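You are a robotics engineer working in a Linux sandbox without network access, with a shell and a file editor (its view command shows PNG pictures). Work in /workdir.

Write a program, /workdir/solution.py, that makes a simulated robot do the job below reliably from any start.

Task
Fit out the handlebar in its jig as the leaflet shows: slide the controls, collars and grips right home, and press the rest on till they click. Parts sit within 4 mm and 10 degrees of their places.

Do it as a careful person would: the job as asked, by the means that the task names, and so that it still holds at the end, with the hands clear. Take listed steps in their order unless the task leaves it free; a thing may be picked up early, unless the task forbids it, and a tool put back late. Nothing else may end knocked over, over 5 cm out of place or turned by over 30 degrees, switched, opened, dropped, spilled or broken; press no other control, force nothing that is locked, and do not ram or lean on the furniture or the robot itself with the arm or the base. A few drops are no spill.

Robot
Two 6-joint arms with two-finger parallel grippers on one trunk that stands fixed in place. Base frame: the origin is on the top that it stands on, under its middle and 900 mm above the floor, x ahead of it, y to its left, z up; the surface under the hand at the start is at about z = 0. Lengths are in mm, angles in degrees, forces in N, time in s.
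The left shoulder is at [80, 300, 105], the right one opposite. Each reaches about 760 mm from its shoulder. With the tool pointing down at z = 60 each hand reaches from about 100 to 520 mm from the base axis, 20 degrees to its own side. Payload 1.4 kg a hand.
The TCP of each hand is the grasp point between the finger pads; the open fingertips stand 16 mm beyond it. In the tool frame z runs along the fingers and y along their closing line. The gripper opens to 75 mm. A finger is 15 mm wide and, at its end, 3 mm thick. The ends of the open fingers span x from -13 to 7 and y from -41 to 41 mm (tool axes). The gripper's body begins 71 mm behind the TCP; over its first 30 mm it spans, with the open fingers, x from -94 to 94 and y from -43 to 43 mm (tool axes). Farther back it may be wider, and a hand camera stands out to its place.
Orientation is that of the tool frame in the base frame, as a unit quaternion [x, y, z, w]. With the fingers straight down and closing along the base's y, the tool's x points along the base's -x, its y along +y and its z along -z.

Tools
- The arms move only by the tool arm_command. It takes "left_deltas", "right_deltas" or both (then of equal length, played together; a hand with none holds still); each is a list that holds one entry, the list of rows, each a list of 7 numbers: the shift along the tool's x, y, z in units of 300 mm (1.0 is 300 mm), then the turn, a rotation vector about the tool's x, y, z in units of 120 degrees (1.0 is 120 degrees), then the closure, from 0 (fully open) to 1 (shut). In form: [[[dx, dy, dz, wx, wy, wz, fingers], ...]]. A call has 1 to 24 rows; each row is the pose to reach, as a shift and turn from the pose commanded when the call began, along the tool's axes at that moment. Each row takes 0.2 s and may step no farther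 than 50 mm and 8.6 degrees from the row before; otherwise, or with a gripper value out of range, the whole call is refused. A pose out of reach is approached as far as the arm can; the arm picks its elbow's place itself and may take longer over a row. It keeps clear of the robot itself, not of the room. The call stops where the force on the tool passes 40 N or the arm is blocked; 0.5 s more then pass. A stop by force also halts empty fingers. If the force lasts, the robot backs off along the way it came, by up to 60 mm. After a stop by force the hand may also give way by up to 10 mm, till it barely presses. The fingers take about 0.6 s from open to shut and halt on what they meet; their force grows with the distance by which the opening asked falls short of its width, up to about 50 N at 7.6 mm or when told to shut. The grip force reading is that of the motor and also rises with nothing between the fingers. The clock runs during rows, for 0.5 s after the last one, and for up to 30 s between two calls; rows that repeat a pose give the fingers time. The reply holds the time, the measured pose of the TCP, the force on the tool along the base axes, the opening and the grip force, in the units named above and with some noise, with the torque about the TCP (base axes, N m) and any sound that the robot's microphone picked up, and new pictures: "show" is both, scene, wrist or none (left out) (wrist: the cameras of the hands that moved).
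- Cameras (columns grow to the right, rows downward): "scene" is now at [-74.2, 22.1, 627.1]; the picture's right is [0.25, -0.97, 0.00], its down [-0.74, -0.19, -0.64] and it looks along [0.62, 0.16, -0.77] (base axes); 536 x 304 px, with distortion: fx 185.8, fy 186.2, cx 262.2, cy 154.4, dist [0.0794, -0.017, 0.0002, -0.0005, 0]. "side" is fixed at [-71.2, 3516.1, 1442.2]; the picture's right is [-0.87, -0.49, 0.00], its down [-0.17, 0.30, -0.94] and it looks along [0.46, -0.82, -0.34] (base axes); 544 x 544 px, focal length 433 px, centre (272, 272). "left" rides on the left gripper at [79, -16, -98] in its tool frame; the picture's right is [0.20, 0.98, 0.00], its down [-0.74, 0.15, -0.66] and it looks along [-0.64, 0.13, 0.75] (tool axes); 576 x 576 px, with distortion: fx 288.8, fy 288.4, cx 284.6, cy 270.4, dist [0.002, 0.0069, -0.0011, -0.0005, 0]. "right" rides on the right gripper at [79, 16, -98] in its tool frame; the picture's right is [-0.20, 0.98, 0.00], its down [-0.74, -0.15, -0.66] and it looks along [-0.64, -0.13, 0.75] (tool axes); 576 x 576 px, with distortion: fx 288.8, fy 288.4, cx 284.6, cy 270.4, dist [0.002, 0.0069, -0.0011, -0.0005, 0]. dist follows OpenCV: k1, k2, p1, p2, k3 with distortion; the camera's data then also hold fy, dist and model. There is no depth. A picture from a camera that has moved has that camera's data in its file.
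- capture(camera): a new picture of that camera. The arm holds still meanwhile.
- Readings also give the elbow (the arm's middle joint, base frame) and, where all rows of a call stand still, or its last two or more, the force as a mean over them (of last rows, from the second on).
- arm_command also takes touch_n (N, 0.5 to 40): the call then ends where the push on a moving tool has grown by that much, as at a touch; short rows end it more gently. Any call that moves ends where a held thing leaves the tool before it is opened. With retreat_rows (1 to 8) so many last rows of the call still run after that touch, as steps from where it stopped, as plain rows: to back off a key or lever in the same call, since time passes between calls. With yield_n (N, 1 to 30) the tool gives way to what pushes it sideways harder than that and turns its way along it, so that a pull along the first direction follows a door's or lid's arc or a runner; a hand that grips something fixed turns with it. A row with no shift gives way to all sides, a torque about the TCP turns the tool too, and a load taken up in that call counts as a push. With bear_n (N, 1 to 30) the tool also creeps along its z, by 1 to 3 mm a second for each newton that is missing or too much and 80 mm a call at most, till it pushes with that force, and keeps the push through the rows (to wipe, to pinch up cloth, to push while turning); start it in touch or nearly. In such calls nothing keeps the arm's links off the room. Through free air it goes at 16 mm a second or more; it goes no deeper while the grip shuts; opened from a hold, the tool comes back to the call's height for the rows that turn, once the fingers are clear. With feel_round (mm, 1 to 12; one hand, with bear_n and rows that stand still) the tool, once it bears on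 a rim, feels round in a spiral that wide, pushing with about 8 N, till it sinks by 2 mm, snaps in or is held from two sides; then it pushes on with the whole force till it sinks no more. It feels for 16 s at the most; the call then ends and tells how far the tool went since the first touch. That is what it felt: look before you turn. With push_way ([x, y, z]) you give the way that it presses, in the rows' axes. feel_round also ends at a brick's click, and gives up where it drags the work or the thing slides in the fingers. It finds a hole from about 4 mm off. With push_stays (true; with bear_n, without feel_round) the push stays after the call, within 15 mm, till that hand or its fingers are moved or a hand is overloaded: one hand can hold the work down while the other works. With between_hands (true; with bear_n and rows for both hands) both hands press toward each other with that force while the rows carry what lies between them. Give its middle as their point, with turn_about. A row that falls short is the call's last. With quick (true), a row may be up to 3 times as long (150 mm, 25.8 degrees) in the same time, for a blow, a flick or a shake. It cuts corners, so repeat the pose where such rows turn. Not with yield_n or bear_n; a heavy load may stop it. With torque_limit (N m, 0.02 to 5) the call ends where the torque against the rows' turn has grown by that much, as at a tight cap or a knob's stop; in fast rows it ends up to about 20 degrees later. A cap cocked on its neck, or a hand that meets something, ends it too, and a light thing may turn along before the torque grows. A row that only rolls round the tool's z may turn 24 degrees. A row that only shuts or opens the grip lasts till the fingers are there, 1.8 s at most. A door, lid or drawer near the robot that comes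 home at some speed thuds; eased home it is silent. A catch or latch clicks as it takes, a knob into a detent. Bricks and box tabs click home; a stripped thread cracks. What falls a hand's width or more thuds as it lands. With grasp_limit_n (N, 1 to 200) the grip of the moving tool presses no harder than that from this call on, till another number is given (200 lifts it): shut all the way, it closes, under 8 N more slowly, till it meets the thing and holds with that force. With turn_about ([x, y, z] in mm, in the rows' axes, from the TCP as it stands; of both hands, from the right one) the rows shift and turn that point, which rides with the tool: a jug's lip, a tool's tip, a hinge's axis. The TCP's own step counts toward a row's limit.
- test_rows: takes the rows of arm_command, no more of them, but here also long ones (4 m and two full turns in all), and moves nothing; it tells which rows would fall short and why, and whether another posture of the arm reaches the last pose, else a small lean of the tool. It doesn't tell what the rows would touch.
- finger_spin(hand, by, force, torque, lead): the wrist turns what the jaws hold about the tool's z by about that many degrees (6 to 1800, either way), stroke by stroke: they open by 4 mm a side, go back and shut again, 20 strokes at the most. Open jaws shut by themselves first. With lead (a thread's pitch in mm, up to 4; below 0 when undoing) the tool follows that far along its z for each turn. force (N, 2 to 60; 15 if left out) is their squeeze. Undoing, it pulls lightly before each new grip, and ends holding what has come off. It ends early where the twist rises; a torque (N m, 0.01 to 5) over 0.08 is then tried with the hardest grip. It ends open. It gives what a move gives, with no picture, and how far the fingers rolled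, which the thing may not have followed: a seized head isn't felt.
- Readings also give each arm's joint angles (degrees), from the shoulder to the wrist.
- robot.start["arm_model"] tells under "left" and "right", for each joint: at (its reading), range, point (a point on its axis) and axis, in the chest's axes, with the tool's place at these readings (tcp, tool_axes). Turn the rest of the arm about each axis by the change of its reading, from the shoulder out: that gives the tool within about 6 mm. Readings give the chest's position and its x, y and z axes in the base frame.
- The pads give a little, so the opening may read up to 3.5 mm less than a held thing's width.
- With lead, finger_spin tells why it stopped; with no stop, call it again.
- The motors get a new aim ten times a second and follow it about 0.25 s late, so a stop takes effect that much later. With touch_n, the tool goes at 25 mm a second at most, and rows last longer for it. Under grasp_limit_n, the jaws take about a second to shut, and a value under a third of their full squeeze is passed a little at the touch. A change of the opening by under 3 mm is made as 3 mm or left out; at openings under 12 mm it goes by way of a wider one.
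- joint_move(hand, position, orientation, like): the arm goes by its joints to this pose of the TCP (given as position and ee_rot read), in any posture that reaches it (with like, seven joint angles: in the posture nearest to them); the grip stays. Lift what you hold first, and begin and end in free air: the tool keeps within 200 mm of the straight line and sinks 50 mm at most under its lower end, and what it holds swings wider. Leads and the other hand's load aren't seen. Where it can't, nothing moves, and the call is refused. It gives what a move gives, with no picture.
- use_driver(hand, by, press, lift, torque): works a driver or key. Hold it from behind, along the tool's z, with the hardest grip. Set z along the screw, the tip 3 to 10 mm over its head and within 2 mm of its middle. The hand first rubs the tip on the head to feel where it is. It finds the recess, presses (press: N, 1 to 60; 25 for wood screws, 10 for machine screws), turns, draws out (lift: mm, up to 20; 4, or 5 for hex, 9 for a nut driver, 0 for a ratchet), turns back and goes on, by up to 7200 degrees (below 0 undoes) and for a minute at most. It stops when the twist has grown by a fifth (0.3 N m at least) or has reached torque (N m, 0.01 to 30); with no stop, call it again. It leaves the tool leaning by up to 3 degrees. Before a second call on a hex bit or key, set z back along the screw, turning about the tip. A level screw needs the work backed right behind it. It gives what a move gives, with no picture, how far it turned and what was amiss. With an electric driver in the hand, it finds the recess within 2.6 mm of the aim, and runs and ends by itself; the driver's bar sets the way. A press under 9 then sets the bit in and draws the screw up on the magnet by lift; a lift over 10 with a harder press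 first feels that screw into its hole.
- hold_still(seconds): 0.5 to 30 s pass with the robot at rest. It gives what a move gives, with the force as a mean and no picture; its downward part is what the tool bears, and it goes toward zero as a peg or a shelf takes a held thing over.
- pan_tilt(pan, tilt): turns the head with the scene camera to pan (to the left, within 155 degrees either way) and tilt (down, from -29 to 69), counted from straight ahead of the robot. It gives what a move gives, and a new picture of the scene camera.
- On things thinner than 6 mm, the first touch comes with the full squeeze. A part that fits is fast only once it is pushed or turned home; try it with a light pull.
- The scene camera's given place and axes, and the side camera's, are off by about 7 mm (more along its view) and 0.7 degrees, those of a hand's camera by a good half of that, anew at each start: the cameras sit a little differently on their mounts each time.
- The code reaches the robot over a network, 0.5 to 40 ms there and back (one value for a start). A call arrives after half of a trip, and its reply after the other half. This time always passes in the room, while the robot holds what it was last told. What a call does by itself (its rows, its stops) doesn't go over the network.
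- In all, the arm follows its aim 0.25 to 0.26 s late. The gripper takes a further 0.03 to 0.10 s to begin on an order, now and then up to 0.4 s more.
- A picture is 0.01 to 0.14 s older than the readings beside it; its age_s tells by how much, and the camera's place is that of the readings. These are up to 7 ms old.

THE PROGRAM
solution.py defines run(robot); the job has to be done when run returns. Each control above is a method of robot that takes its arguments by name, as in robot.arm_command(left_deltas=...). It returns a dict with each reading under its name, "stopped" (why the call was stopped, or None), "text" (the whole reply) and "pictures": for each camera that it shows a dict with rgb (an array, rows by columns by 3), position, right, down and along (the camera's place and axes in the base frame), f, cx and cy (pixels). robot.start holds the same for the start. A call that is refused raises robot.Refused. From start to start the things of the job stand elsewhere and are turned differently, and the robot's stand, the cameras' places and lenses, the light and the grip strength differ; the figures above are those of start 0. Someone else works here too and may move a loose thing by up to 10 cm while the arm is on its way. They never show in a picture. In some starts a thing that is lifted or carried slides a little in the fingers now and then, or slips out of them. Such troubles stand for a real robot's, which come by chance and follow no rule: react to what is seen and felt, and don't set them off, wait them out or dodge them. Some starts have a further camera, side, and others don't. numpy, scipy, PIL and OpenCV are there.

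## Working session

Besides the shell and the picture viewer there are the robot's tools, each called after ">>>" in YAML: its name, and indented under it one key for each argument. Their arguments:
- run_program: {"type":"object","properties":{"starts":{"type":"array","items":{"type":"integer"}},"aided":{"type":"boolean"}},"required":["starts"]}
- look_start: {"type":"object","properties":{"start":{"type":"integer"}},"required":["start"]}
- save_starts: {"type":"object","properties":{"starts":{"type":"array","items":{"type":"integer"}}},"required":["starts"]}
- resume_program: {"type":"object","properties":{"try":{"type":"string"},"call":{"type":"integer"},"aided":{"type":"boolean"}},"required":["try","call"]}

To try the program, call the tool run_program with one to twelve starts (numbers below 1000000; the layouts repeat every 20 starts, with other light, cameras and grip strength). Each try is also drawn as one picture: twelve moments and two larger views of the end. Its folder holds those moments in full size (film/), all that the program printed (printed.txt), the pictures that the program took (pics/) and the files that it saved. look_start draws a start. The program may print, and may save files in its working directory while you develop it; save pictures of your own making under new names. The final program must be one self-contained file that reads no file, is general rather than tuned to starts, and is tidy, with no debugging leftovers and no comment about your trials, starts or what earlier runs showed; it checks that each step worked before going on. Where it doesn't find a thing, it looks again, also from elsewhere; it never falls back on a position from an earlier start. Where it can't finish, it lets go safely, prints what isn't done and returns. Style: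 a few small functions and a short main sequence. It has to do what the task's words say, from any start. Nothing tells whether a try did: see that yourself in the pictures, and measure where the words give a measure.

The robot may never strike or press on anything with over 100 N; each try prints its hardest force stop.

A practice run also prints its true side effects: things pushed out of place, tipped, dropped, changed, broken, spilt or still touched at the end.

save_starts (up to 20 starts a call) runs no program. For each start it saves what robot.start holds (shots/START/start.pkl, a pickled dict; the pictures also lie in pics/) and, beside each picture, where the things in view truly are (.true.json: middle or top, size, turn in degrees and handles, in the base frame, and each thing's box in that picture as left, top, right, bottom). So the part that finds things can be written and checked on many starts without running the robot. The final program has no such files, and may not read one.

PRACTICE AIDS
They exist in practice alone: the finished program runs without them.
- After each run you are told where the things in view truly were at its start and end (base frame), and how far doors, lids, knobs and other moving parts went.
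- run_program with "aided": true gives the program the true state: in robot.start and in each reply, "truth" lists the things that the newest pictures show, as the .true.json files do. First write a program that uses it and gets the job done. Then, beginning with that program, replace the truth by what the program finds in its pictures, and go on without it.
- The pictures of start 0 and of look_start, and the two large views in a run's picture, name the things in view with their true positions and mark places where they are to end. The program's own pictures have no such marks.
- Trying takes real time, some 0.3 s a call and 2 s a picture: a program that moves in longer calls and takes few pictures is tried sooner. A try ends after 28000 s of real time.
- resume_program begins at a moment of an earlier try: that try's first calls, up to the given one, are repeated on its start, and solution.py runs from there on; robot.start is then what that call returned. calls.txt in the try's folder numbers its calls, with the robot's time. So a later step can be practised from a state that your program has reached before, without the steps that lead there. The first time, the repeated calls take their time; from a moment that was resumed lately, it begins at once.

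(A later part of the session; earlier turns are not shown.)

```bash
cd /workdir && cat src/c_picture.py src/d_arm.py
```

```text
# ---------------------------------------------------------------- pictures

class Picture:
    """An undistorted picture of a hand camera. Poses and points are in the camera's axes."""

    def __init__(self, shot):
        self.f = np.array([shot["f"], shot.get("fy", shot["f"])])
        self.centre = np.array([shot["cx"], shot["cy"]]) - 0.5
        self.size = shot["rgb"].shape[1::-1]
        K = np.array([[self.f[0], 0, self.centre[0]], [0, self.f[1], self.centre[1]], [0, 0, 1]])
        maps = cv2.initUndistortRectifyMap(K, np.array(shot.get("dist", np.zeros(5))), None, K, self.size, cv2.CV_32FC1)
        self.rgb = cv2.remap(shot["rgb"], *maps, cv2.INTER_CUBIC, borderMode=cv2.BORDER_REPLICATE)
        tone = cv2.GaussianBlur(np.sqrt(self.rgb.astype(np.float32) + 10), (0, 0), 0.7)
        self.gx, self.gy = cv2.Scharr(tone, -1, 1, 0) / 32, cv2.Scharr(tone, -1, 0, 1) / 32
        xx, yy, xy = (self.gx ** 2).sum(2), (self.gy ** 2).sum(2), (self.gx * self.gy).sum(2)
        grain = np.dstack([xx - yy, 2 * xy]) / (xx + yy + 0.1)[..., None]
        self.grain = {blur: cv2.GaussianBlur(grain, (0, 0), blur) for blur in (4, 2, 1)}

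    def project(self, points):
        return points[..., :2] / np.maximum(points[..., 2:], 1e-3) * self.f + self.centre

    def likeness(self, colour, width):
        """How like the colour each pixel is, in patches up to this width. The brightest grey is taken for white."""
        rgb, colour = cv2.GaussianBlur(self.rgb.astype(np.float32), (0, 0), 1) + 8, np.float32(colour)
        rgb /= rgb[rgb.min(2) >= np.percentile(rgb.min(2), 85)].mean(0)
        value = rgb.max(2)
        tint = ((rgb / value[..., None] - colour / colour.max()) ** 2).sum(2)
        like = np.exp(-tint / 0.07 - np.log(value / colour.max()) ** 2 / 0.3)
        return cv2.morphologyEx(like, cv2.MORPH_TOPHAT, np.ones((width, width)))

    def uncovered(self, blockers):
        """1 for each pixel that shows none of the blockers, else 0."""
        mask = np.ones(self.size[::-1], np.float32)
        for shape, T in blockers:
            quads = carry(T, shape.quads[shape.facing(inv(T)[:3, 3])])
            for quad in np.int32(self.project(quads[(quads[..., 2] > 5).all(1)]).round()):
                cv2.fillConvexPoly(mask, quad, 0)
        return mask

    def visible(self, group, T, others):
        """Outline points of a group of (shape, pose) at T that are in plain view, with the edges' normals."""
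        placed, found = [(shape, T @ at) for shape, at in group], []
        for shape, at in placed:
            points, ways = shape.outline(inv(at)[:3, 3], 3.5 / self.f[0])
            found.append(np.c_[carry(at, points), ways @ at[:3, :3].T])
        found = np.concatenate(found)
        pixels = self.project(found[:, :3])
        found = found[(found[:, 2] > 30) & ((pixels > 5) & (pixels < np.subtract(self.size, 6))).all(1)]
        points, ways = np.hsplit(found[~hidden(found[:, :3], placed + others)], 2)
        along = unit(ways[:, :2] * points[:, 2:] - points[:, :2] * ways[:, 2:])
        return carry(inv(T), points), np.c_[-along[:, 1], along[:, 0]]

    def slopes(self, points, normals, T):
        """How many pixels each point moves along its normal as T shifts and turns."""
        seen = carry(T, points)
        slope = normals * self.f / seen[:, 2:]
        slope = np.c_[slope, -(slope * seen[:, :2]).sum(1) / seen[:, 2]] @ T[:3, :3]
        return np.c_[slope, np.cross(points, slope)]

    def search(self, points, normals, T, spread):
        """The pose within the spread round T at which most points fall on edges of their own direction."""
        keep, root = slice(None, None, 1 + len(points) // 200), np.linalg.cholesky(spread)
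        points, (a, b), J = points[keep], normals[keep].T, self.slopes(points, normals, T)[keep] @ root
        moves = np.concatenate([np.tile(np.eye(3)[:, None], (1, len(points), 1)), np.cross(np.eye(3)[:, None], points)])
        moves, best = root.T @ (moves @ T[:3, :3].T).reshape(6, -1), np.zeros((1, 6))
        for blur, jitter, share in ((4, 30, 1.1), (4, 4, 0.5), (2, 2, 0.5), (2, 1, 0.5), (1, 0.7, 0.5), (1, 0.4, 0.5)):
            steps = np.linalg.cholesky(inv(np.eye(6) / share ** 2 + J.T @ J / len(J) / jitter ** 2))
            tries = np.r_[best, best[RANDOM.integers(len(best), size=1000)] + RANDOM.normal(size=(1000, 6)) @ steps.T]
            pixels = self.project(np.float32(carry(T, points) + (tries @ moves).reshape(len(tries), -1, 3)))
            grain = cv2.remap(self.grain[blur], np.float32(pixels), None, cv2.INTER_LINEAR)
            score = (grain[..., 0] * (a * a - b * b) + grain[..., 1] * 2 * a * b).mean(1) - 0.003 * (tries ** 2).sum(1)
            best = tries[np.argsort(-score)[:60]]
        return T @ twist(root @ best[0])

    def nearest_edges(self, pixels, normals, reach):
        """How far along each normal the likeliest edge lies, and its strength."""
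        steps = np.arange(-np.ceil(reach) - 1, np.ceil(reach) + 1.5)
        places = (pixels[:, None] + steps[:, None] * normals[:, None]).astype(np.float32)
        gx, gy = (cv2.remap(g, places, None, cv2.INTER_LINEAR) for g in (self.gx, self.gy))
        a, b = normals.T[..., None, None]
        strength = np.maximum(norm(gx * a + gy * b, axis=2) - norm(gx * b - gy * a, axis=2), 0)
        before, here, after = strength[:, :-2], strength[:, 1:-1], strength[:, 2:]
        offset = steps[1:-1] + np.clip((before - after) / np.minimum(2 * (before - 2 * here + after), -1e-9), -1, 1)
        merit = ((here >= before) & (here > after)) * np.sqrt(here) * np.exp(-(offset / reach) ** 2)
        best = np.arange(len(pixels)), merit.argmax(1)
        return offset[best], here[best] * (merit[best] > 0)

    def fit(self, group, guess, spread, others):
        """Pose of a rigid group, its covariance, and the share of its outline that the picture bears out."""
        T, prior = guess, inv(spread)
        for stage, reach in enumerate((None, 4, 3, 2, 2, 1.5, 1.5)):
            if stage in (0, 1, 4):
                points, normals = self.visible(group, T, others)
                if len(points) < 12:
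                    return guess, spread, 0.0
            if reach is None:
                T = self.search(points, normals, T, spread)
                continue
            pixels = self.project(carry(T, points))
            offset, strength = self.nearest_edges(pixels, normals, reach)
            for _ in range(3):
                miss = offset + ((pixels - self.project(carry(T, points))) * normals).sum(1)
                J = self.slopes(points, normals, T)
                weight = np.minimum(strength / 0.3, 1) / (1 + (3 * miss / reach) ** 2) / 2
                information = prior + J.T @ (J * weight[:, None])
                T = T @ twist(np.linalg.solve(information, J.T @ (weight * miss) + prior @ between(T, guess)))
        return T, inv(information), np.mean((abs(miss) < 1) & (strength > 0.1))


# ---------------------------------------------------------------- arms

JOINTS = [0, 1, 3, 4, 5, 6]
STIFFNESS = np.repeat([80e3, 10e3], 3)                   # of the joints, in N mm a radian
PLAY = np.radians([0.3, 0.3, 0.3, 0.5, 0.5, 0.7])        # what a joint's reading is off by from move to move
OPEN = 75.0


class Setback(Exception):
    """A step did not work."""


def friction(q):
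    """How far friction keeps each joint behind its aim; the shoulder's grows with its load."""
    return np.radians([0.35, 0.85 + 0.75 * np.sin(q[1]), 0.9, 0.75, 0.78, 0.75])


def gape(width, more):
    """The opening that clears a thing of this width; fingers that only push stay shut."""
    return min(width + more, OPEN) if width else 0


class Arm:
    """An arm whose flaws (place of its foot, joint offsets, play) are learnt from its pictures of the jig."""

    def __init__(self, robot, side, parts):
        self.robot, self.side, self.parts, self.outward = robot, side, parts, 1 if side == "left" else -1
        model = robot.start["arm_model"][side]
        self.rest, self.ranges = np.radians(model["at"])[JOINTS], np.radians(model["range"])[JOINTS]
        pivots = np.array(model["point"])[JOINTS]
        self.axes, self.pivots = unit(np.array(model["axis"])[JOINTS]), pivots - pivots[0]
        self.tcp = pose(model["tcp"] - pivots[0], Rotation.from_matrix(np.transpose(model["tool_axes"])).as_matrix())
        self.foot = pose(pivots[0] + robot.start["chest position"])
        self.base, self.located = pose((-280, 0, TABLE)), False
        self.flaws = np.zeros(18)
        self.spread = np.diag(np.r_[30, 30, 12, np.radians([0.7, 0.7, 5] + [2] * 6), PLAY] ** 2)
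        self.q, self.aim, self.lag, self.sag = self.rest, self.rest, np.zeros(6), np.zeros(6)
        self.asked, self.work, self.held, self.hold, self.width = OPEN, None, None, np.eye(4), 0
        self.note(robot.start)
        self.mount = self.find_mount(robot.start["pictures"][side])

    def note(self, reply):
        """Takes over the readings; the play of each joint that has moved is unknown again."""
        q = np.radians(reply[self.side + "_joint angles"])[JOINTS]
        self.read = pose(reply[self.side + "_position"], Rotation.from_quat(reply[self.side + "_ee_rot"]).as_matrix())
        kept = np.r_[np.ones(12), np.exp(-abs(q - self.q) / np.radians(6))]
        self.flaws *= kept
        self.spread = self.spread * np.outer(kept, kept) + np.diag((1.02 - kept ** 2) * np.r_[np.zeros(12), PLAY] ** 2)
        self.spread[:6, :6] += doubt(0.1, 0.01)
        self.q, self.opening, self.force = q, reply[self.side + "_opening"], np.array(reply[self.side + "_force"])

    def find_mount(self, shot):
        """Where the camera truly sits on the tool, from how it sees the fingers."""
        axes = Rotation.from_matrix(np.c_[shot["right"], shot["down"], shot["along"]]).as_matrix()
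        guess = inv(pose(shot["position"], axes)) @ self.read
        beyond = [(Shape(box(-110, 20, 90, -101, -50)), guess)]
        return inv(Picture(shot).fit(fingers(self.opening), guess, doubt(4, 0.3), beyond)[0])

    @property
    def limits(self):
        """The readings that the joints can reach: an offset brings one end of its range nearer."""
        return self.ranges - np.clip(self.flaws[6:12, None], (-1, 0), (0, 1))

    def chain(self, q):
        """The tool's pose from the foot at these joint angles, and its Jacobian in the tool's axes."""
        T, axes, pivots = np.eye(4), [], []
        for axis, pivot, angle in zip(self.axes, self.pivots, q - self.rest):
            axes.append(T[:3, :3] @ axis)
            pivots.append(carry(T, pivot))
            R = cv2.Rodrigues(axis * angle)[0]
            T = T @ pose(pivot - R @ pivot, R)
        T = T @ self.tcp
        return T, np.c_[np.cross(axes, T[:3, 3] - pivots) @ T[:3, :3], axes @ T[:3, :3]].T

    def tool(self, q=None, flaws=None):
        """Where the tool truly is at these readings."""
        q, flaws = self.q if q is None else q, self.flaws if flaws is None else flaws
        return self.base @ self.foot @ twist(flaws[:6]) @ self.chain(q + flaws[6:12] + flaws[12:])[0]

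    def joints(self, goal, near=None):
        """The readings at which the tool is at the goal; at a joint's limit it gives up its turn first."""
        offsets, goal = self.flaws[6:12] + self.flaws[12:], inv(self.base @ self.foot @ twist(self.flaws[:6])) @ goal
        bearing = self.axes[0, 2] * np.arctan2(goal[1, 3], goal[0, 3])
        q = np.array([bearing, 0.4, 1.8, 0.9, 1.57, 0]) if near is None else near
        weight, (low, high) = np.repeat([1, 20], 3), self.limits.T + [[0.02], [-0.02]]
        for _ in range(30):
            T, J = self.chain(q + offsets)
            J, miss = J * weight[:, None], between(T, goal) * weight
            step = np.linalg.solve(J.T @ J + np.eye(6), J.T @ miss)
            J[:, ((q <= low) & (step < 0)) | ((q >= high) & (step > 0))] = 0
            step = np.linalg.solve(J.T @ J + np.eye(6), J.T @ miss)
            q = np.clip(q + step * min(1, 0.4 / (abs(step).max() + 1e-9)), low, high)
            if abs(step).max() < 1e-3:
                break
        return q

    def leeway(self, goal, force=np.zeros(3)):
        """Degrees left to the nearest joint limit with the tool pushing at the goal; below 0 if it is out of reach."""
        q = self.joints(goal)
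        miss, aims = between(self.tool(q), goal), np.array([q, q + self.load(q, force)])
        left = np.min([aims - self.limits[:, 0], self.limits[:, 1] - aims])
        return np.degrees(left - norm(miss[3:])) - norm(miss[:3])

    def line(self, first, last):
        """Joint angles from first to last that take the tool along a straight line and turn it evenly."""
        start, goal = self.tool(first), self.tool(last)
        way, path = between(start, goal), []
        for share in np.linspace(0, 1, 2 + int(norm(way[:3]) / 12 + abs(last - first).max() / 0.15)):
            q = first + share * (last - first)
            T = start @ twist(share * way)
            path.append(self.joints(T if norm(way[3:]) < 0.3 else pose(T[:3, 3], self.tool(q)[:3, :3]), q))
        return path

    def load(self, q, force):
        """How far the aims must lie beyond the joints for the held part, or the fingertips, to push with this force."""
        force = force @ self.tool(q)[:3, :3]
        point = (self.hold if self.held else FINGERTIP)[:3, 3]
        return self.chain(q)[1].T @ np.r_[force, np.cross(point, force)] / STIFFNESS

    def course(self, path, pace, force=np.zeros(3), shake=0.0):
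        """Aims, one for each row, that lead through the joint angles of the path at pace mm a row.

        Each lies ahead by what friction and the push take. A fading shake at the end frees the joints of friction.
        """
        q, aims, paces, band = self.q, [self.aim], [], friction(path[-1])
        for goal, speed in zip(path, np.broadcast_to(pace, len(path))):
            load = self.sag + self.load(goal, force)
            for there in np.linspace(q, goal, 2 + int(abs(goal - q).max() / 0.03))[1:]:
                self.lag, q = np.clip(self.lag + 20 * (there - q), -band, band), there
                aims.append(q + load + self.lag)
                paces.append(speed)
        poses = [self.chain(aim)[0] for aim in aims]
        steps = np.array([between(A, B) for A, B in zip(poses, poses[1:])])
        cost = np.maximum(norm(steps[:, :3], axis=1) / paces, norm(steps[:, 3:], axis=1) / 0.12)
        cost = np.cumsum(np.r_[0, cost + 1e-6])
        marks = np.linspace(0, cost[-1], 2 + int(cost[-1]))[1:]
        aims = list(np.transpose([np.interp(marks, cost, column) for column in np.transpose(aims)]))
        if shake:
            swings = np.linspace(shake, 0.85, 6) * np.tile([1, -1], 3)
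            aims += [q + load + swing * band * [1, 1, -1, 1, 1, 1] for swing in swings.repeat(2)] + [q + load]
            self.lag = np.zeros(6)
        return np.clip(aims, *self.limits.T)

    def rows(self, aims):
        start, scale = self.chain(self.aim)[0], np.repeat([300, np.radians(120)], 3)
        return [[*map(float, between(start, self.chain(aim)[0]) / scale), 1 - self.asked / OPEN] for aim in aims]

    def follow(self, path, pace, shake=0.0):
        """Moves through free air, and learns from where the joints come to rest how far they hang."""
        play({self: self.course(path, pace, shake=shake)}, wait=3)
        miss, band = self.aim - self.q - self.sag, friction(self.q) * (0.1 if shake else 1.3)
        self.lag = np.clip(miss, -band, band)
        miss = miss - self.lag
        if abs(miss).max() > np.radians(1.5):
            self.stand()
        else:
            self.sag = np.clip(self.sag + np.clip(0.7 * miss, -0.005, 0.005), -0.015, 0.015)
        if abs(miss).max() > np.radians(3):
            raise Setback("the hand met something on its way")

    def way_to(self, goal):
        return self.line(self.q, self.joints(goal, self.q))

    def move(self, goal, pace=8, shake=0.0):
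        self.follow(self.way_to(goal), pace, shake)

    def stand(self):
        """Sets the aims on the joints as they stand, since a stop leaves them at a pose that isn't told."""
        self.aim, self.lag, T = self.q, np.zeros(6), self.read
        with suppress(self.robot.Refused):
            take_in([self], self.robot.joint_move(hand=self.side, position=T[:3, 3].tolist(),
                                                  orientation=Rotation.from_matrix(T[:3, :3]).as_quat().tolist()))

    def grip(self, opening, newtons=200):
        """Sets the fingers. The robot may end the call as they let go; the opening then tells how things stand."""
        self.asked = opening
        with suppress(Setback):
            play({self: [self.aim]}, wait=2 if newtons > 50 else 9, grasp_limit_n=newtons)

    def release(self):
        """Opens the fingers with no push left on them, so that the hand stays where it is."""
        self.stand()
        self.held = None
        self.grip(gape(self.width, 10))
        self.stand()

    def learn(self, picture, group, others):
        """Corrects the flaws by a fit of the group, which stands in the world but may have been nudged."""
        def view(flaws):
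            return inv(self.tool(flaws=flaws) @ self.mount)
        guess, fits = view(self.flaws), []
        J = np.transpose([between(guess, view(self.flaws + 1e-4 * e)) / 1e-4 for e in np.eye(18)])
        for nudged in (0, 1):
            before = self.spread + nudged * np.pad(doubt((4, 4, 2), (0.3, 0.3, 0.8)), (0, 12))
            T, left, quality = picture.fit(group, guess, J @ before @ J.T, others)
            fits.append((quality - 0.07 * nudged, T, left, before))
            if quality > 0.65:
                break
        quality, T, left, before = max(fits, key=lambda fit: fit[0])
        if quality > 0.45:
            spread = J @ before @ J.T
            gain = before @ J.T @ inv(spread)
            for _ in range(3):
                self.flaws = self.flaws + gain @ between(view(self.flaws), T)
            self.spread = before - gain @ (spread - left) @ gain.T
        return quality


def take_in(arms, reply):
    """Notes the readings of the arms that moved, and puts clicks and pops down to the parts that they work on.

    A pop from a part that was never pressed comes from its nearest neighbour, which then has to be fitted again.
    """
    sounds = str(reply.get("heard"))
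    for arm in arms:
        arm.note(reply)
        if arm.work:
            arm.work.heard += sounds.count("snap") / len(arms)
        suspects = [part for part in arm.parts[::-1] if part.heard or (part is arm.work and part.presses)]
        if "pop" in sounds and suspects:
            part = min(suspects, key=lambda part: 0 if part is arm.work else norm(between(part.home, arm.tool())[:3]))
            part.heard = max(part.heard - sounds.count("pop") / len(arms), 0)
            if part.fitted:
                part.fitted, part.caught = False, part.on_bar


def play(courses, wait=0, **options):
    """Takes one arm or both through their aims and then waits so many rows."""
    count, robot = max(map(len, courses.values())) + wait, next(iter(courses)).robot
    for first in range(0, count, 24):
        aims = {arm: [course[min(i, len(course) - 1)] for i in range(first, min(first + 24, count))]
                for arm, course in courses.items()}
        try:
            reply = robot.arm_command(**{arm.side + "_deltas": [arm.rows(aims[arm])] for arm in courses}, **options)
        except robot.Refused as refusal:
            raise Setback(f"a move was refused ({refusal})")
        take_in(courses, reply)
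        for arm in courses:
            arm.aim = aims[arm][-1]
            if reply["stopped"] or "out of reach" in reply["text"]:
                arm.stand()
        if reply["stopped"]:
            raise Setback("the hand was stopped")
    return reply
```

```bash
cd /workdir && cat src/e_looking.py src/g_main.py
```

```text
# ---------------------------------------------------------------- looking

FIELD = np.dstack(np.mgrid[-110:170:4, -440:440:4])      # where things are looked for


def scenery(parts, but=None):
    return [(JIG, np.eye(4))] + [(part.shape, part.pose) for part in parts if part.pose is not None and part is not but]


class View(Picture):
    """A new picture of an arm's camera, with the camera's pose in the world."""

    def __init__(self, arm):
        super().__init__(play({arm: [arm.aim]}, wait=1, show="wrist")["pictures"][arm.side])
        self.camera = arm.tool() @ arm.mount
        self.hand = [(shape, inv(arm.mount) @ T) for shape, T in hand(arm.opening)]

    def blockers(self, things):
        return self.hand + [(shape, inv(self.camera) @ T) for shape, T in things]

    def shown(self, shape, T, things):
        """How much of the outline of a shape at T is in plain view."""
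        return len(self.visible([(shape, np.eye(4))], inv(self.camera) @ T, self.blockers(things))[0])

    def measure(self, shape, guess, spread, things):
        """The pose of a shape near the guess, and how well the picture bears it out."""
        T, _, quality = self.fit([(shape, np.eye(4))], inv(self.camera) @ guess, spread, self.blockers(things))
        return self.camera @ T, quality


def coverage(views, maps, points, yaws):
    """For each yaw and each place of the field, the mean of the views' maps (value, weight) at the points."""
    votes = np.zeros((len(yaws), *FIELD.shape[:2], 2), np.float32)
    for point in points:
        level, plane = np.dstack([FIELD, np.full(FIELD.shape[:2], point[2])]), 0
        for view, values in zip(views, maps):
            seen = carry(inv(view.camera), level).astype(np.float32)
            weight = (seen[..., 2:] > 30) / (1 + (seen[..., 2:] / 300) ** 4) / len(points)
            plane = plane + weight * cv2.remap(values, view.project(seen).astype(np.float32), None, cv2.INTER_LINEAR)
        for layer, yaw in zip(votes, yaws):
            layer += np.roll(plane, -np.int32(np.round(carry(turn("z", yaw), point)[:2] / 4)), (0, 1))
    return votes[..., 0] / (votes[..., 1] + 0.3)


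def spot(views, colours, width, lying, yaws, things, count):
    """Scores and poses at which a thing's points fall best on their colours; the first yaw is the likeliest."""
    masks = [view.uncovered(view.blockers(things)) for view in views]
    apart = abs((yaws[:, None] - yaws + 180) % 360 - 180)
    score, found = (1 - apart[0] / 600)[:, None, None], []
    for points, colour in colours:
        maps = [np.dstack([view.likeness(colour, width) * mask, mask]) for view, mask in zip(views, masks)]
        score = score * coverage(views, maps, carry(lying, points), yaws) ** (1 / len(colours))
    for _ in range(count):
        k, i, j = np.unravel_index(score.argmax(), score.shape)
        found.append((score[k, i, j], pose((*FIELD[i, j], 0)) @ turn("z", yaws[k]) @ lying))
        score[apart[k] <= 30, max(i - 4, 0):i + 5, max(j - 4, 0):j + 5] = 0
    return found


def find_jig(arm, view):
    """Moves the world's origin to the jig, if the picture shows it."""
    yaws = np.array(sorted(range(-40, 41, 4), key=abs))
    fits = [view.measure(JIG, T, doubt(10, 3), []) for _, T in spot([view], JIG_COLOURS, 301, np.eye(4), yaws, [], 4)]
    T, quality = max(fits, key=lambda fit: fit[1])
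    if quality > 0.55 and view.shown(JIG, T, []) > 300:
        origin = pose((*T[:2, 3], 0)) @ turn("z", heading(T))
        arm.base, arm.located = inv(origin) @ arm.base, True


def find(part, views, parts, turned):
    """Looks for the part on the mat, by its colours and then by its outline. Returns whether it is there."""
    things, best, part.pose = scenery(parts, part), 0, None
    yaws = heading(part.home) + turned + np.array(sorted(range(-90, 91, 15), key=abs))
    colours = [(skin[RANDOM.choice(len(skin), 24)], colour) for skin, colour in zip(part.shape.skins, part.colours)]
    width = 2 * max(int(np.ptp(part.shape.skins[0], axis=0).min()), 8) + 5
    for score, guess in spot(views, colours, width, part.lying, yaws, things, 30):
        if score < max(0.12, 1.1 * best):
            break
        nearest = sorted(views, key=lambda view: -view.shown(part.shape, guess, things))[:3]
        fits = [view.measure(part.shape, guess, part.unsure(5, 10), things) for view in nearest]
        weights = np.array([quality ** 4 + 1e-6 for _, quality in fits])
        quality = np.average([quality for _, quality in fits], weights=weights)
        merit = score * quality ** 2 * (0.3 if part.on_bar and guess[1, 3] * part.way[1] > 60 else 1)
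        if quality > 0.5 and merit > best:
            part.pose, best = guess @ twist(np.average([between(guess, T) for T, _ in fits], 0, weights)), merit
    return part.pose is not None


def see_jig(arm, view, parts):
    """Corrects the arm's flaws by the view, if it shows enough of the jig and the parts that are fitted."""
    fixed = scenery([part for part in parts if part.fitted])
    loose = view.blockers(scenery([part for part in parts if not part.fitted])[1:])
    if len(view.visible(fixed, inv(view.camera), loose)[0]) > 120:
        arm.learn(view, fixed, loose)
    view.camera = arm.tool() @ arm.mount


def see_held(arm, view, parts):
    """Corrects the hold on the part in the hand, which may have slid down. A small part's size tells no distance."""
    def measured(mm, degrees, way, more):
        spread = doubt(mm, degrees * part.spins / (4 if part.round else 1)) + more * np.outer(way, way)
        vague = spread + 30 * part.round * np.outer(ray, ray)
        T, quality = view.measure(rubber(arm.opening) if part.soft else part.shape, guess, vague, scenery(parts, part))
        return guess @ twist(spread @ inv(vague) @ between(guess, T)), quality
    part, guess = arm.held, arm.tool() @ arm.hold
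    ray = np.r_[unit(carry(inv(guess), view.camera[:3, 3]) - part.shape.skin.mean(0)), 0, 0, 0]
    near, far = measured(1.2, 1.5, ray, -1.2), measured(3.5, 7, np.r_[guess[2, :3], 0, 0, 0], 40)
    T, quality = far if far[1] > near[1] + 0.2 else near
    if arm.opening < arm.width - 8 or (part.soft and quality < 0.3):
        arm.held, part.pose = None, part.pose if part.engaged() else None
        raise Setback(f"the {part.name} slipped out of the fingers")
    part.pose = T if quality > 0.45 else guess
    arm.hold = inv(arm.tool()) @ part.pose


def look(arm, parts):
    """Takes a view and learns from it where the hand and the part in it are."""
    view = View(arm)
    if arm.held:
        arm.held.pose = arm.tool() @ arm.hold
    see_jig(arm, view, parts)
    if arm.held:
        see_held(arm, view, parts)
    return view


def see_part(arm, part, spread, parts):
    """Takes a view and measures a part that is not in the hand. Returns whether it is still near its last place."""
    T, quality = look(arm, parts).measure(part.shape, part.levelled(), spread, scenery(parts, part))
    if quality > 0.45:
        part.pose = T
    return quality > 0.45


# ---------------------------------------------------------------- the job

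def hand_for(part, arms, parts):
    """The arm at the part's end of the bar; for the other parts the arm that holds it, or that can take it best."""
    if part.on_bar:
        return max(arms, key=lambda arm: arm.outward * part.home[1, 3])
    return max(arms, key=lambda arm: np.inf if arm.held is part else plan_hold(arm, part, parts)[0])


def recover(arm, parts):
    """Frees the hand after a setback. It keeps hold of a part, and stays where that part is already on."""
    arm.stand()
    if arm.held:
        with suppress(Setback):
            look(arm, parts)
    if not arm.held:
        arm.grip(max(arm.asked, gape(arm.width, 10)))
    if not (arm.held and arm.held.engaged()):
        withdraw(arm)


def persist(arms, step, parts):
    """Does one step, and after a setback goes on from how things stand."""
    team = []
    for _ in range(10):
        try:
            for arm in team:
                recover(arm, parts)
            if any(part.pose is None for part in step):
                park(arms, parts)
                survey([arm for arm in arms if not arm.held], parts)
            if any(part.pose is None for part in step):
                break
            team = [hand_for(part, arms, parts) for part in step]
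            park([arm for arm in arms if arm not in team], parts)
            return fit(team, step, parts)
        except Setback as setback:
            print(f"Setback: {setback}.")
    raise Setback(f"the {step[0].name} could not be {'found' if step[0].pose is None else 'fitted'}")


def put_away(arm, parts):
    """Frees the hand of a part that could not be fitted: it stays on the jig, or goes back to where it lay."""
    recover(arm, parts)
    if arm.held and not arm.held.engaged():
        lay_down(arm, arm.held.taken_at, parts)
    if arm.held:
        arm.release()
        withdraw(arm)


def run(robot):
    parts = leaflet()
    arms = [Arm(robot, side, parts) for side in ("right", "left")]
    try:
        survey(arms, parts)
        for step in steps(parts) * 2:
            if not all(part.fitted for part in step):
                persist(arms, step, parts)
        park(arms[:1], parts)
        straighten(arms[1], next(part for part in parts if part.shape is BRAKE), parts)
    except Setback as setback:
        print(f"Giving up: {setback}.")
        for arm in arms:
            with suppress(Setback):
                put_away(arm, parts)
    with suppress(Setback):
        park(arms, parts)
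    missing = [part.name for part in parts if not part.fitted]
    print("Not fitted: " + ", ".join(missing) if missing else "All parts are fitted.")
```

```bash
cd /workdir && cat src/f_job.py
```

```text
# ---------------------------------------------------------------- moving among the things

HOVER = 32           # height over its hold from which the hand comes down on a part
LOOKOUTS = [(-25, 170, 81, -75, 30), (-30, 100, 111, -10, 22), (-20, 230, 96, 0, 20), (-15, 300, 55, -10, 15)]


def station(arm, x, y, z, yaw, lean):
    """A pose of the tool; y and yaw count toward the arm's own side."""
    return pose((x, y * arm.outward, z)) @ pointing(yaw * arm.outward, lean)


def obstacles(parts, but):
    return cKDTree(np.concatenate([carry(T, shape.skin) for shape, T in scenery(parts, but)]))


def before_leaflet(points):
    return AHEAD + (points[..., 2] - MAT) / 5 - points[..., 0]


def motor_gap(arm, T):
    """The gap between the leaflet and the motor that stands out from the wrist, away from the arm's foot."""
    away = (carry(T, WRIST) - carry(arm.base, arm.foot[:3, 3])) * (1, 1, 0)
    motor = carry(T, WRIST) + 54 * unit(away - away @ T[:3, 2] * T[:3, 2])
    return before_leaflet(motor) - 33 if LEAFLET[0] - 30 < motor[1] < LEAFLET[1] + 30 else np.inf


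def clearances(arm, tools, opening, tree):
    """For each tool pose the least gap, up to 20 mm, between the hand with what it holds and anything else.

    The place of the hand's body is less surely known than that of the fingers, so it keeps a margin.
    """
    solids = hand(opening) + [(CAMERA, arm.mount)] + ([(arm.held.shape, arm.hold)] if arm.held else [])
    points = np.concatenate([carry(T, shape.skin[::5 if shape is PALM else 2]) for shape, T in solids])
    margins, points = 3 * (points[:, 2] < -60), np.array([carry(T, points) for T in tools])
    gaps = tree.query(points, distance_upper_bound=24)[0] - margins, points[..., 2] - MAT, before_leaflet(points)
    return np.minimum(np.min(gaps, axis=(0, 2)), [motor_gap(arm, T) for T in tools]).clip(max=20)


def travel(arm, goal, parts):
    """Takes the tool to the goal by the first way that is clear: direct, or up, over and down."""
    def over(q, height, ahead):
        T = arm.tool(q)
        return arm.joints(pose((min(T[0, 3], ahead), T[1, 3], max(T[2, 3], height)), T[:3, :3]), q)
    end, tree, ways = arm.joints(goal), obstacles(parts, arm.held), []
    for height, ahead in [(height, x) for height in (MAT, -20, 20, 50, 80, 110) for x in (AHEAD, 70)]:
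        stops = [arm.q, over(arm.q, height, ahead), over(end, height, ahead), end]
        path = np.concatenate([arm.line(first, last) for first, last in zip(stops, stops[1:])])
        tools = np.array([arm.tool(q) for q in path])
        gaps = clearances(arm, tools, max(arm.opening, arm.asked), tree)
        wanted = np.min([gaps[i] + norm(tools[:, :3, 3] - tools[i, :3, 3], axis=1) / 4 for i in (0, -1)], 0)
        ways.append((np.maximum(wanted.clip(max=18) - 1 - gaps, 0).sum(), gaps, path))
        if ways[-1][0] == 0:
            break
    _, gaps, path = min(ways, key=lambda way: way[0])
    if gaps.min() < min(gaps[0], gaps[-1], 8) - 3:
        raise Setback("there is no clear way for the hand")
    arm.follow(path, np.where(gaps < 17, 12, 30))


def withdraw(arm):
    arm.move(shifted(arm.tool(), UP * 25 - arm.tool()[:3, 2] * 15))


def park(arms, parts):
    for arm in arms:
        goal = arm.base @ station(arm, 230, 340, 180, -20, 20)
        if not arm.held and norm(between(arm.tool(), goal)[:3]) > 30:
            travel(arm, goal, parts)


# ---------------------------------------------------------------- finding everything

def locate(arm):
    """Looks for the jig from high up, from one place after another. Returns the view that shows it."""
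    arm.move(arm.base @ station(arm, 230, 300, 190, 0, 20), pace=25)
    for y in (50, 170, -40, 290):
        arm.move(arm.base @ station(arm, 215, y, 205, -20, 25), pace=30)
        view = View(arm)
        find_jig(arm, view)
        if arm.located:
            see_jig(arm, view, [])
            return view
    raise Setback("the jig is not to be seen")


def tour(arm, parts, aside=0):
    views = [] if arm.located else [locate(arm)]
    for x, y, *rest in LOOKOUTS:
        travel(arm, station(arm, x + aside, y + aside, *rest), parts)
        views.append(look(arm, parts))
    park([arm], parts)
    return views


def survey(arms, parts):
    """Finds the parts whose places aren't known, the coloured ones first; for any that is missing it looks again."""
    views = []
    for aside in (0, 35):
        views += [view for arm in arms for view in tour(arm, parts, aside)]
        for part in sorted(parts, key=lambda part: np.ptp(part.colours[0]) < 0.1):
            if part.pose is None and not find(part, views, parts, 0) and aside:
                find(part, views, parts, 180)
            if part.pose is not None and part.found_at is None:
                part.found_at = part.levelled()
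        if all(part.pose is not None for part in parts):
            return


# ---------------------------------------------------------------- picking

def plan_hold(arm, part, parts):
    """Merit, number and goal of the hold that leaves the most room at both ends, and a view of the part.

    The goal is its home or else, for a part that was moved into a corner, the place where it was found.
    """
    def room(T, away, opening, enough):
        gap = min(arm.leeway(T), arm.leeway(shifted(T, away))) - 2
        if gap > 0:
            gap = min(gap, clearances(arm, [T, shifted(T, away)], opening, tree).min())
        return np.clip(gap / enough, 0, 1) ** 2

    def in_view(T, at):
        eye = inv(T @ arm.mount)
        blockers = [(shape, eye @ there) for shape, there in scenery(parts, part)]
        return 1.1 - hidden(carry(eye @ at, part.shape.skin[::5]), blockers).mean()
    tree, plans, lying = obstacles(parts, part), [(0, 0, None)], part.levelled()
    moved = not (part.cradled or part.caught) and norm(lying[:3, 3] - part.found_at[:3, 3]) > 10
    for rank, (hold, width) in enumerate(choices := part.choices()):
        start, end, opening = lying @ hold, part.home @ hold, gape(width, part.slack)
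        liking = np.exp(-rank / len(choices) / 2 - 2 * part.shunned.count((arm, rank)))
        merit = liking * room(start, UP * HOVER, opening, 7)
        if merit:
            merit *= in_view(shifted(start, UP * HOVER), lying) * in_view(start, lying)
            fitting = room(end, -part.way * (part.entry + 15), gape(width, 8), 5) * in_view(end, part.home) ** 3
            strain = min(arm.leeway(end, part.way * 28 * part.clicks) - 5, 0) / 3
            plans.append((merit * fitting * np.exp(strain), rank, part.home))
            if moved:
                plans.append((merit * room(part.found_at @ hold, UP * HOVER, opening, 7) / 5, rank, part.found_at))
    return max(plans, key=lambda plan: plan[0])


def reach_for(arm, part, parts):
    """Brings the fingers round the part; they come down once they are seen to be above it. Returns hold and goal."""
    merit, rank, goal = plan_hold(arm, part, parts)
    if not merit:
        part.pose = part.pose if part.engaged() else None
        raise Setback(f"there is no room to take the {part.name}")
    hold, arm.width = part.choices()[rank]
    arm.work, arm.asked, part.pose = part, gape(arm.width, part.slack), part.levelled()
    planned = part.pose
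    travel(arm, shifted(part.pose @ hold, UP * HOVER), parts)
    for _ in range(3):
        if not see_part(arm, part, part.unsure(7, 10), parts) and not part.engaged():
            part.pose = None
            raise Setback(f"the {part.name} is not where it was")
        if not part.cradled and norm(between(planned, part.pose)[:3]) > 10:
            raise Setback(f"the {part.name} has been moved")
        above = shifted(part.pose @ hold, UP * HOVER)
        off = norm(between(arm.tool(), above)[:3])
        if off > 2.5:
            arm.move(above, pace=6)
        if off < 10:
            break
    part.shunned.append((arm, rank))
    for attempt in range(3):
        arm.move(part.pose @ hold, pace=6, shake=1.3 * (attempt > 1 or part.round))
        see_part(arm, part, part.unsure(2.5, 3), parts)
        off = norm(between(arm.tool(), part.pose @ hold)[:3])
        if off < (1.4 if part.round else 2):
            break
    if off > 5:
        raise Setback(f"the hand does not get to the {part.name}")
    return hold, goal


def pick(arm, part, parts):
    hold, goal = reach_for(arm, part, parts)
    arm.grip(arm.width - 2.5 if part.soft else 0)
    if not -5 < arm.opening - arm.width < 1.6:
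        raise Setback(f"the fingers missed the {part.name}")
    part.shunned.pop()
    arm.held, arm.hold = part, inv(arm.tool()) @ part.pose
    arm.hold[1, 3] = inv(hold)[1, 3]
    if not part.engaged():
        part.taken_at = part.taken_at if part.presses else part.levelled()
        arm.move(shifted(arm.tool(), UP * HOVER))
    look(arm, parts)
    if goal is not part.home:
        lay_down(arm, goal, parts)
        raise Setback(f"the {part.name} needs another hold")


def lay_down(arm, place, parts):
    part = arm.held
    travel(arm, shifted(place, UP * HOVER) @ inv(arm.hold), parts)
    align(arm, shifted(place, UP * 15), parts)
    play(pushing(arm, place, -UP, 4), wait=2)
    arm.release()
    part.pose = place
    withdraw(arm)


def back_up(arm, part, parts):
    """Sets the shut fingertips against the back of a part that only lacks its click."""
    hold, _ = reach_for(arm, part, parts)
    if not part.engaged():
        raise Setback(f"the {part.name} has come off")
    play({arm: arm.course(arm.way_to(shifted(part.pose @ hold, 7 * part.way)), 2)}, wait=2)


# ---------------------------------------------------------------- fitting

def align(arm, target, parts):
    """Brings the held part to the target in free air, by eye."""
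    part = arm.held
    for attempt in range(4):
        arm.move(target @ inv(arm.hold), pace=6, shake=1.5 * (attempt > 0))
        look(arm, parts)
        miss = carry(part.pose, part.nose) - carry(target, part.nose)
        if norm(np.cross(miss, part.way)) < 1 and norm(between(part.pose, target)[3:]) < 0.035:
            return


def pushing(arm, target, force, pace, shake=0.0):
    """The course that takes the held part toward the target, pushing with this force."""
    return {arm: arm.course(arm.way_to(target @ inv(arm.hold)), pace, force, shake)}


def thread(arm, part, parts):
    """Puts the held part over the bar's end. Later tries aim at places round the first."""
    aim = carry(turn("y", 137 * part.tries), UP * 1.3 * np.sqrt(part.tries % 8))
    aim -= UP * 0.5 * (part.shape in (COLLAR, GRIP, CAP))
    on = shifted(part.before_home(max(part.entry - 6, 0)), aim)
    align(arm, shifted(part.before_home(part.entry + 7), aim), parts)
    play(pushing(arm, on, 0 * UP, 4))
    play(pushing(arm, on, 2 * part.way, 6, shake=1.6), wait=2)
    if part.clicks:
        play(pushing(arm, shifted(part.home, -2 * UP), 2.5 * part.way - 1.5 * UP, 3, shake=1.5), wait=2)


def insert(arm, part, parts):
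    """Dips an edge of the held part past the socket's rim, draws it against the rim's wall and sets the part level.

    Then it tugs the part aside, which takes it off the rim if it isn't in.
    """
    def dipped(edge):
        slope, nose = np.minimum(1.5 / foot, 0.12) * edge, carry(part.home, part.nose)
        return pose(nose + UP * (RIM - 1.5)) @ twist((0, 0, 0, -slope[1], slope[0], 0)) @ pose(-nose) @ part.home

    def room(edge):
        T = shifted(dipped(edge), UP * 6) @ inv(arm.hold)
        return min(arm.leeway(T) - 3, clearances(arm, [T], arm.opening, tree)[0])
    foot, tree = part.shape.skin[part.shape.skin[:, 2] < part.nose[2] + 0.1, :2].max(0), obstacles(parts, part)
    back, aside = unit(arm.tool()[:2, :2].T)
    edges = [-1.4 * back, 1.4 * back] if part.round else [(1, 1), (1, -1), (-1, 1), (-1, -1)]
    edges = sorted(edges, key=room, reverse=True)
    edge = edges[part.tries % max(sum(room(edge) > 0 for edge in edges), 1)]
    T, wall = dipped(edge), np.r_[edge, 0] * (-1 if part.shape is COVER else 1)
    short = shifted(T, -wall * (3.5 if part.round else 2.5))
    align(arm, shifted(short, UP * 11), parts)
    play(pushing(arm, shifted(short, -1.5 * UP), 0 * UP, 3), wait=1)
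    play(pushing(arm, shifted(T, wall), 2.2 * wall - 2.2 * UP, 4, shake=1.5))
    play(pushing(arm, part.before_home(1.2), wall - 4 * UP, 3, shake=1.6))
    aside = np.r_[aside, 0] * np.copysign(1, aside @ wall[:2])
    play(pushing(arm, shifted(part.before_home(1.2), 3 * aside), 1.5 * aside - 2.5 * UP, 3, shake=1.5), wait=1)


def has_caught(part, view):
    """Whether the held part is on the bar, or has stayed in its fitting; the view tells little along its ray."""
    if not part.clicks:
        return part.shortfall() < part.entry - 3.5
    miss, ray = part.pose[:3, 3] - part.before_home(1.3)[:3, 3], unit(part.pose[:3, 3] - view.camera[:3, 3])
    return norm(np.cross(miss, ray)) < 2.8 and abs(miss @ ray) < 6 and (miss[2] < 2.6 or part.tries > 2)


def engage(arm, part, parts):
    """Gets the held part on the bar or into its socket. If that fails, a part that is easily put back is laid down."""
    part.caught = False
    travel(arm, part.before_home(part.entry + 20) @ inv(arm.hold), parts)
    look(arm, parts)
    for _ in range(4):
        (thread if part.on_bar else insert)(arm, part, parts)
        part.tries += 1
        part.caught = has_caught(part, look(arm, parts))
        if part.engaged():
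            return
        part.caught = False
    if (part.soft or not part.cradled) and not part.presses:
        arm.move(shifted(arm.tool(), -15 * part.way))
        lay_down(arm, part.taken_at, parts)
    raise Setback(f"the {part.name} does not go on")


def slide(arm, part, parts):
    """Slides the held part along the bar till it is home, pushing harder where it sticks."""
    force = 2
    while force < 13:
        left = part.shortfall()
        goal = max(left - (14 if left > part.entry - 10 else 48), 0)
        force = force if goal else max(force, 5)
        play(pushing(arm, part.before_home(goal), force * part.way, 8, shake=1.5 * (force > 2)), wait=2)
        look(arm, parts)
        if not goal and part.shortfall() < 1.8:
            return
        if not goal or part.shortfall() > (left + goal) / 2:
            force += 2.5
    if not part.seated():
        raise Setback(f"the {part.name} sticks on the bar")


def clicked(step):
    return sum(part.heard for part in step) >= sum(part.clicks for part in step)


def bear(arms, force):
    """Pushes the held parts on from where the joints stand. The arms stop by themselves at what they can't bear."""
    with suppress(Setback):
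        play({arm: arm.course([arm.q], 6 if force else 15, force * arm.work.way) for arm in arms}, wait=2)


def press(arms, step):
    """Presses the held parts harder and harder till they click, and lets the arms unbend again."""
    for force in (11, 16, 21, 26, 31, 36, 42):
        if not clicked(step):
            bear(arms, force)
    bear(arms, 0)
    bear(arms, 0)


def let_go(arm, part, parts):
    """Opens the fingers, draws back, and looks where the part sits."""
    arm.release()
    withdraw(arm)
    see_part(arm, part, part.unsure(2.5, 3), parts)


def fit(arms, step, parts):
    """Fits the parts of a step, one for each of these arms, going on from wherever they are."""
    for arm, part in zip(arms, step):
        if not arm.held:
            (back_up if part.clicks and part.engaged() else pick)(arm, part, parts)
        if not part.engaged():
            engage(arm, part, parts)
    if part.clicks:
        press(arms, step)
    else:
        slide(arm, part, parts)
    if not (clicked(step) or part.on_bar):
        part.presses += 1
        part.caught = bool(arm.held) and part.presses > 1 and has_caught(part, look(arm, parts))
        if arm.held and not part.caught:
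            raise Setback(f"the {part.name} does not click")
    for arm, part in zip(arms, step):
        part.pose = part.home
        let_go(arm, part, parts)
    if not (clicked(step) and all(part.seated() for part in step)):
        raise Setback(f"the {step[0].name} is not home")
    for part in step:
        part.pose, part.fitted = part.at_rest(), True


def straighten(arm, part, parts):
    """Turns the brake lever back up in the play of its ring, with a light grip that leaves it home."""
    hold, arm.width = part.holds[0]
    arm.work, arm.asked = None, gape(arm.width, 16)
    travel(arm, shifted(part.pose @ hold, UP * HOVER), parts)
    for height in (HOVER, 0, 0):
        look(arm, parts)
        arm.move(shifted(part.pose @ hold, UP * height), pace=6)
    arm.grip(0, newtons=7)
    play({arm: arm.course(arm.way_to(turn("y", -5) @ arm.tool()), 1, np.array([-2, 0, -1]), shake=1.2)}, wait=1)
    arm.release()
    withdraw(arm)
```

```bash
cd /workdir && cat dev/ed.py && cat dev/hooks.py | head -150 && cat dev/full.py
```

```text
def edit(path, *pairs):
    s=open(path).read()
    for a,b in pairs:
        assert s.count(a)==1,(path,a,s.count(a))
        s=s.replace(a,b)
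    open(path,'w').write(s)
def swap(path, first, last, text):
    s=open(path).read(); a=s.index(first); b=s.index(last,a+1) if last else len(s)
    open(path,'w').write(s[:a]+text+s[b:])


# ================= dev hooks
import pickle, time, traceback
np.set_printoptions(precision=1, suppress=True, linewidth=220)
LOG = open('log.txt', 'w'); REC = []; FITS = []; CALL = [0]; LAST = {'r': {}}; ARMS = {}; TRUTH = {}
_print = print
def log(*a): _print(f'[{CALL[0]}]', *a, file=LOG, flush=True)
SHAPES = {id(v): k for k, v in list(globals().items()) if isinstance(v, Shape)}; SHAPES.update({id(v): k for k, v in FINGERS.items()})
class Spy:
    def __init__(s, robot): s.robot, s.start, s.Refused = robot, robot.start, robot.Refused
    def __getattr__(s, name):
        def call(**kw):
            CALL[0] += 1
            t = time.time(); r = getattr(s.robot, name)(**kw); LAST['r'] = r; r['wall'] = (t, time.time())
            r['aims'] = {k: (a.aim.copy(), a.sag.copy()) for k, a in ARMS.items()}
            REC.append((name, kw, {k: ({c: {a: b for a, b in p.items() if a != 'rgb'} for c, p in v.items()} if k == 'pictures' else v) for k, v in r.items()}))
            extra = [l for l in r['text'].split('\n') if l.strip() and not l.startswith(('time', 'left_', 'right_', 'chest', 'head pan', 'left joints', 'right joints', 'stops so far'))]
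            if extra or name != 'arm_command': log('TEXT', name[:5], ' | '.join(extra)[:130], 'F', r['left_force'], r['right_force'])
            if CALL[0] % 100 == 0: dump()
            return r
        return call
_init = Arm.__init__
def init(s, robot, side, parts): _init(s, robot, side, parts); ARMS[side] = s
Arm.__init__ = init
_fit = Picture.fit
def fit_(s, group, guess, spread, others):
    out = _fit(s, group, guess, spread, others); nm = lambda g: [(SHAPES.get(id(a), 'GRIP'), T) for a, T in g]
    if not LAST.get('finding'): FITS.append(dict(call=CALL[0], group=nm(group), guess=guess, spread=spread, others=nm(others), out=out))
    return out
Picture.fit = fit_
def v6(T):
    v = between(np.eye(4), T); return np.r_[v[:3], np.degrees(v[3:])]
def truth(part):
    key = part.name.split()[-1]
    c = [t for t in LAST['r'].get('truth') or [] if key in t['name'] and (key not in ('grip', 'display') or t['name'].split()[-1] == key)]
    c.sort(key=lambda t: norm(np.array(t['centre']) - [250, 70, 94] - part.pose[:3, 3]))
    if not c: return ''
    sk = carry(part.pose, part.shape.skin); mid = (sk.min(0) + sk.max(0)) / 2
    return f"true-est {np.array(c[0]['centre']) - [250, 70, 94] - mid} yaw {c[0]['yaw']} tilt {c[0]['tilt']}"
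def tell(arm, part, tag):
    qs = ' '.join(('j' if f['group'][0][0] == 'JIG' else '') + '%d' % (100 * f['out'][2]) for f in FITS[-5:] if f['call'] == CALL[0])
    rel = np.r_[part.pose[:3, 3] - part.home[:3, 3], v6(pose(R=part.pose[:3, :3] @ part.home[:3, :3].T))[3:]]
    log(f"{tag} {part.name} q {qs} rel", rel, 'tcp', carry(inv(part.pose), arm.tool()[:3, 3]), 'f', arm.force, 'op', arm.opening, truth(part))
def wrap(name, after=None, before=None):
    f = globals()[name]
    def g(*a, **k):
        if before: before(*a, **k)
        try: out = f(*a, **k)
        except Setback as e: log('SETBACK in', name, e); raise
        if after: after(out, *a, **k)
        return out
    globals()[name] = g
wrap('see_held', lambda out, arm, *a: tell(arm, arm.held, 'held'))
wrap('see_part', lambda out, arm, part, *a: tell(arm, part, 'seen' if out else 'UNSEEN'))
def found(out, part, *a):
    LAST['finding'] = False
    if not out: return log('MISSING', part.name)
    e = min((part.pose[:2, 3] - np.subtract(v, (250, 70)) for k, v in KNOWN.items() if k == part.name or 'signal' in k and 'signal' in part.name), key=norm)
    log('found', part.name, e, round((heading(part.pose) - heading(part.home) + 180) % 360 - 180))
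wrap('find', found, lambda *a: LAST.update(finding=True))
def planned(out, arm, part, parts):
    if not LAST.pop('reach', 0) or not out[0]: return
    hold, w = part.choices()[out[1]]
    log('PLAN', part.name, arm.side, 't', LAST['r'].get('time'), 'lean', round(np.degrees(np.arccos(-hold[2, 2]))), 'yaw', [round(np.degrees(np.arctan2(-T[0, 1], T[1, 1]))) for T in (part.pose @ hold, out[2] @ hold)], w, 'merit %.2f' % out[0], '' if out[2] is part.home else 'RELAY')
wrap('plan_hold', planned); wrap('reach_for', None, lambda *a: LAST.update(reach=1))
def tried(c, part, view):
    miss, ray = part.pose[:3, 3] - part.before_home(1.3)[:3, 3], unit(part.pose[:3, 3] - view.camera[:3, 3]); side = unit(np.cross(ray, UP))
    if not part.on_bar: log('TRY', part.name, '|', 0, int(c), part.tries, part.heard, '%.1f %.1f %.1f' % (miss @ ray, miss @ side, miss @ np.cross(side, ray)), '| [0. 0.]', truth(part), 'z', part.pose[2, 3].round(1))
wrap('has_caught', tried)
for _n in ('pick', 'thread', 'slide', 'press', 'let_go', 'insert', 'recover', 'survey', 'park', 'inspect', 'put_away', 'back_up', 'straighten', 'lay_down'):
    if _n in globals(): wrap(_n, None, None if _n == 'park' else lambda *a, _n=_n: log('>>', _n))
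def print(*a):
    log('PRINT', *a)
    if not str(a[0]).startswith('Setback'): _print(*a)
def dump():
    pickle.dump(dict(rec=REC, fits=FITS), open('rec.pkl', 'wb'))
KNOWN = {'light switch': (386, 102), 'bell': (378, 212), 'throttle': (320, -200), 'brake lever': (290, 292), 'right collar': (240, -204), 'left collar': (240, 308), 'right grip': (382, -254),
         'left grip': (382, 358), 'right end cap': (240, -252), 'left end cap': (240, 356), 'display': (378, 158), 'cover': (308, -276), 'key': (360, -174), 'lamp': (379, 267), 'right signal': (336, -142), 'left signal': (388, -142)}
main = globals().get('run')
def run(robot):
    t0 = time.process_time()
    try: experiment(Spy(robot))
    except Exception: log(traceback.format_exc()); _print(traceback.format_exc()[-200:])
    log('END cpu', time.process_time() - t0, 'time', LAST['r'].get('time')); dump()
def which(robot): return int(round(robot.start['left_position'][2] * 10 + robot.start['right_position'][2] * 10))
def experiment(robot): main(robot)
```

```bash
cd /workdir && cat dev/t71.py | head -60; cat dev/smoke.py | head -40; ls runs | tail -15
```

```text
# what limits the room for each bar part's holds
import pickle,sys; exec(open('/workdir/dev/core.py').read()); np.set_printoptions(precision=0,suppress=True,linewidth=200)
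exec('KNOWN'+open('/workdir/dev/hooks.py').read().split('\nKNOWN')[1].split('\nmain')[0])
class R: start=pickle.load(open('/workdir/shots/0/start.pkl','rb'))
arms={s:Arm(R,s,[]) for s in('left','right')}
for a in arms.values(): a.base=pose((-250,-70,TABLE))
def lim(arm,T,op,tree):
    P=np.concatenate([carry(A,s.skin) for s,A in hand(op)+[(CAMERA,arm.mount)]]); W=carry(T,P); d,i=tree.query(W); d=d-3*(P[:,2]<-60); k=d.argmin()
    return '%.1f tool%s at%s mat%.0f leaf%.0f mot%.0f lee%.0f'%(d[k],P[k],tree.data[i[k]]+(250,70,94),W[:,2].min()-MAT,before_leaflet(W).min(),min(motor_gap(arm,T),99),arm.leeway(T))
for k in map(int,sys.argv[1:]):
    parts=leaflet()
    for i,p in enumerate(parts): p.pose=p.at_rest() if i<k else pose(np.r_[np.subtract(KNOWN[p.name],(250,70)),0],p.home[:3,:3])@p.lying
    part=parts[k]; tree=obstacles(parts,part); arm=arms['left' if part.home[1,3]>0 else 'right']
    for hold,w in part.holds:
        print(part.name,round(np.degrees(np.arccos(-hold[2,2]))),'PICK',lim(arm,part.pose@hold,gape(w,16),tree),'\n      HOME',lim(arm,part.home@hold,gape(w,8),tree),'lee28 %.0f'%arm.leeway(part.home@hold,part.way*28))
# runs solution.py against a fake robot that replays start readings: catches hook errors only
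import pickle,os,sys,numpy as np
os.chdir('/tmp')
g={'__name__':'sol'}; exec(open('/workdir/solution.py').read(),g)
st=pickle.load(open('/workdir/shots/0/start.pkl','rb'))
class R:
    start=st
    class Refused(Exception): pass
    def arm_command(s,**k): return dict(st,stopped=None,text='time: 1\nfoo')
    def joint_move(s,**k): return dict(st,stopped=None,text='time: 1\nfoo')
g['run'](R()); print(open('/tmp/log.txt').read()[-1500:] if os.path.exists('/tmp/log.txt') else '')
020_start69
020_start70
020_start71
022_start72
022_start73
022_start74
022_start75
022_start76
022_start77
022_start78
022_start79
022_start80
022_start81
022_start82
022_start83
```

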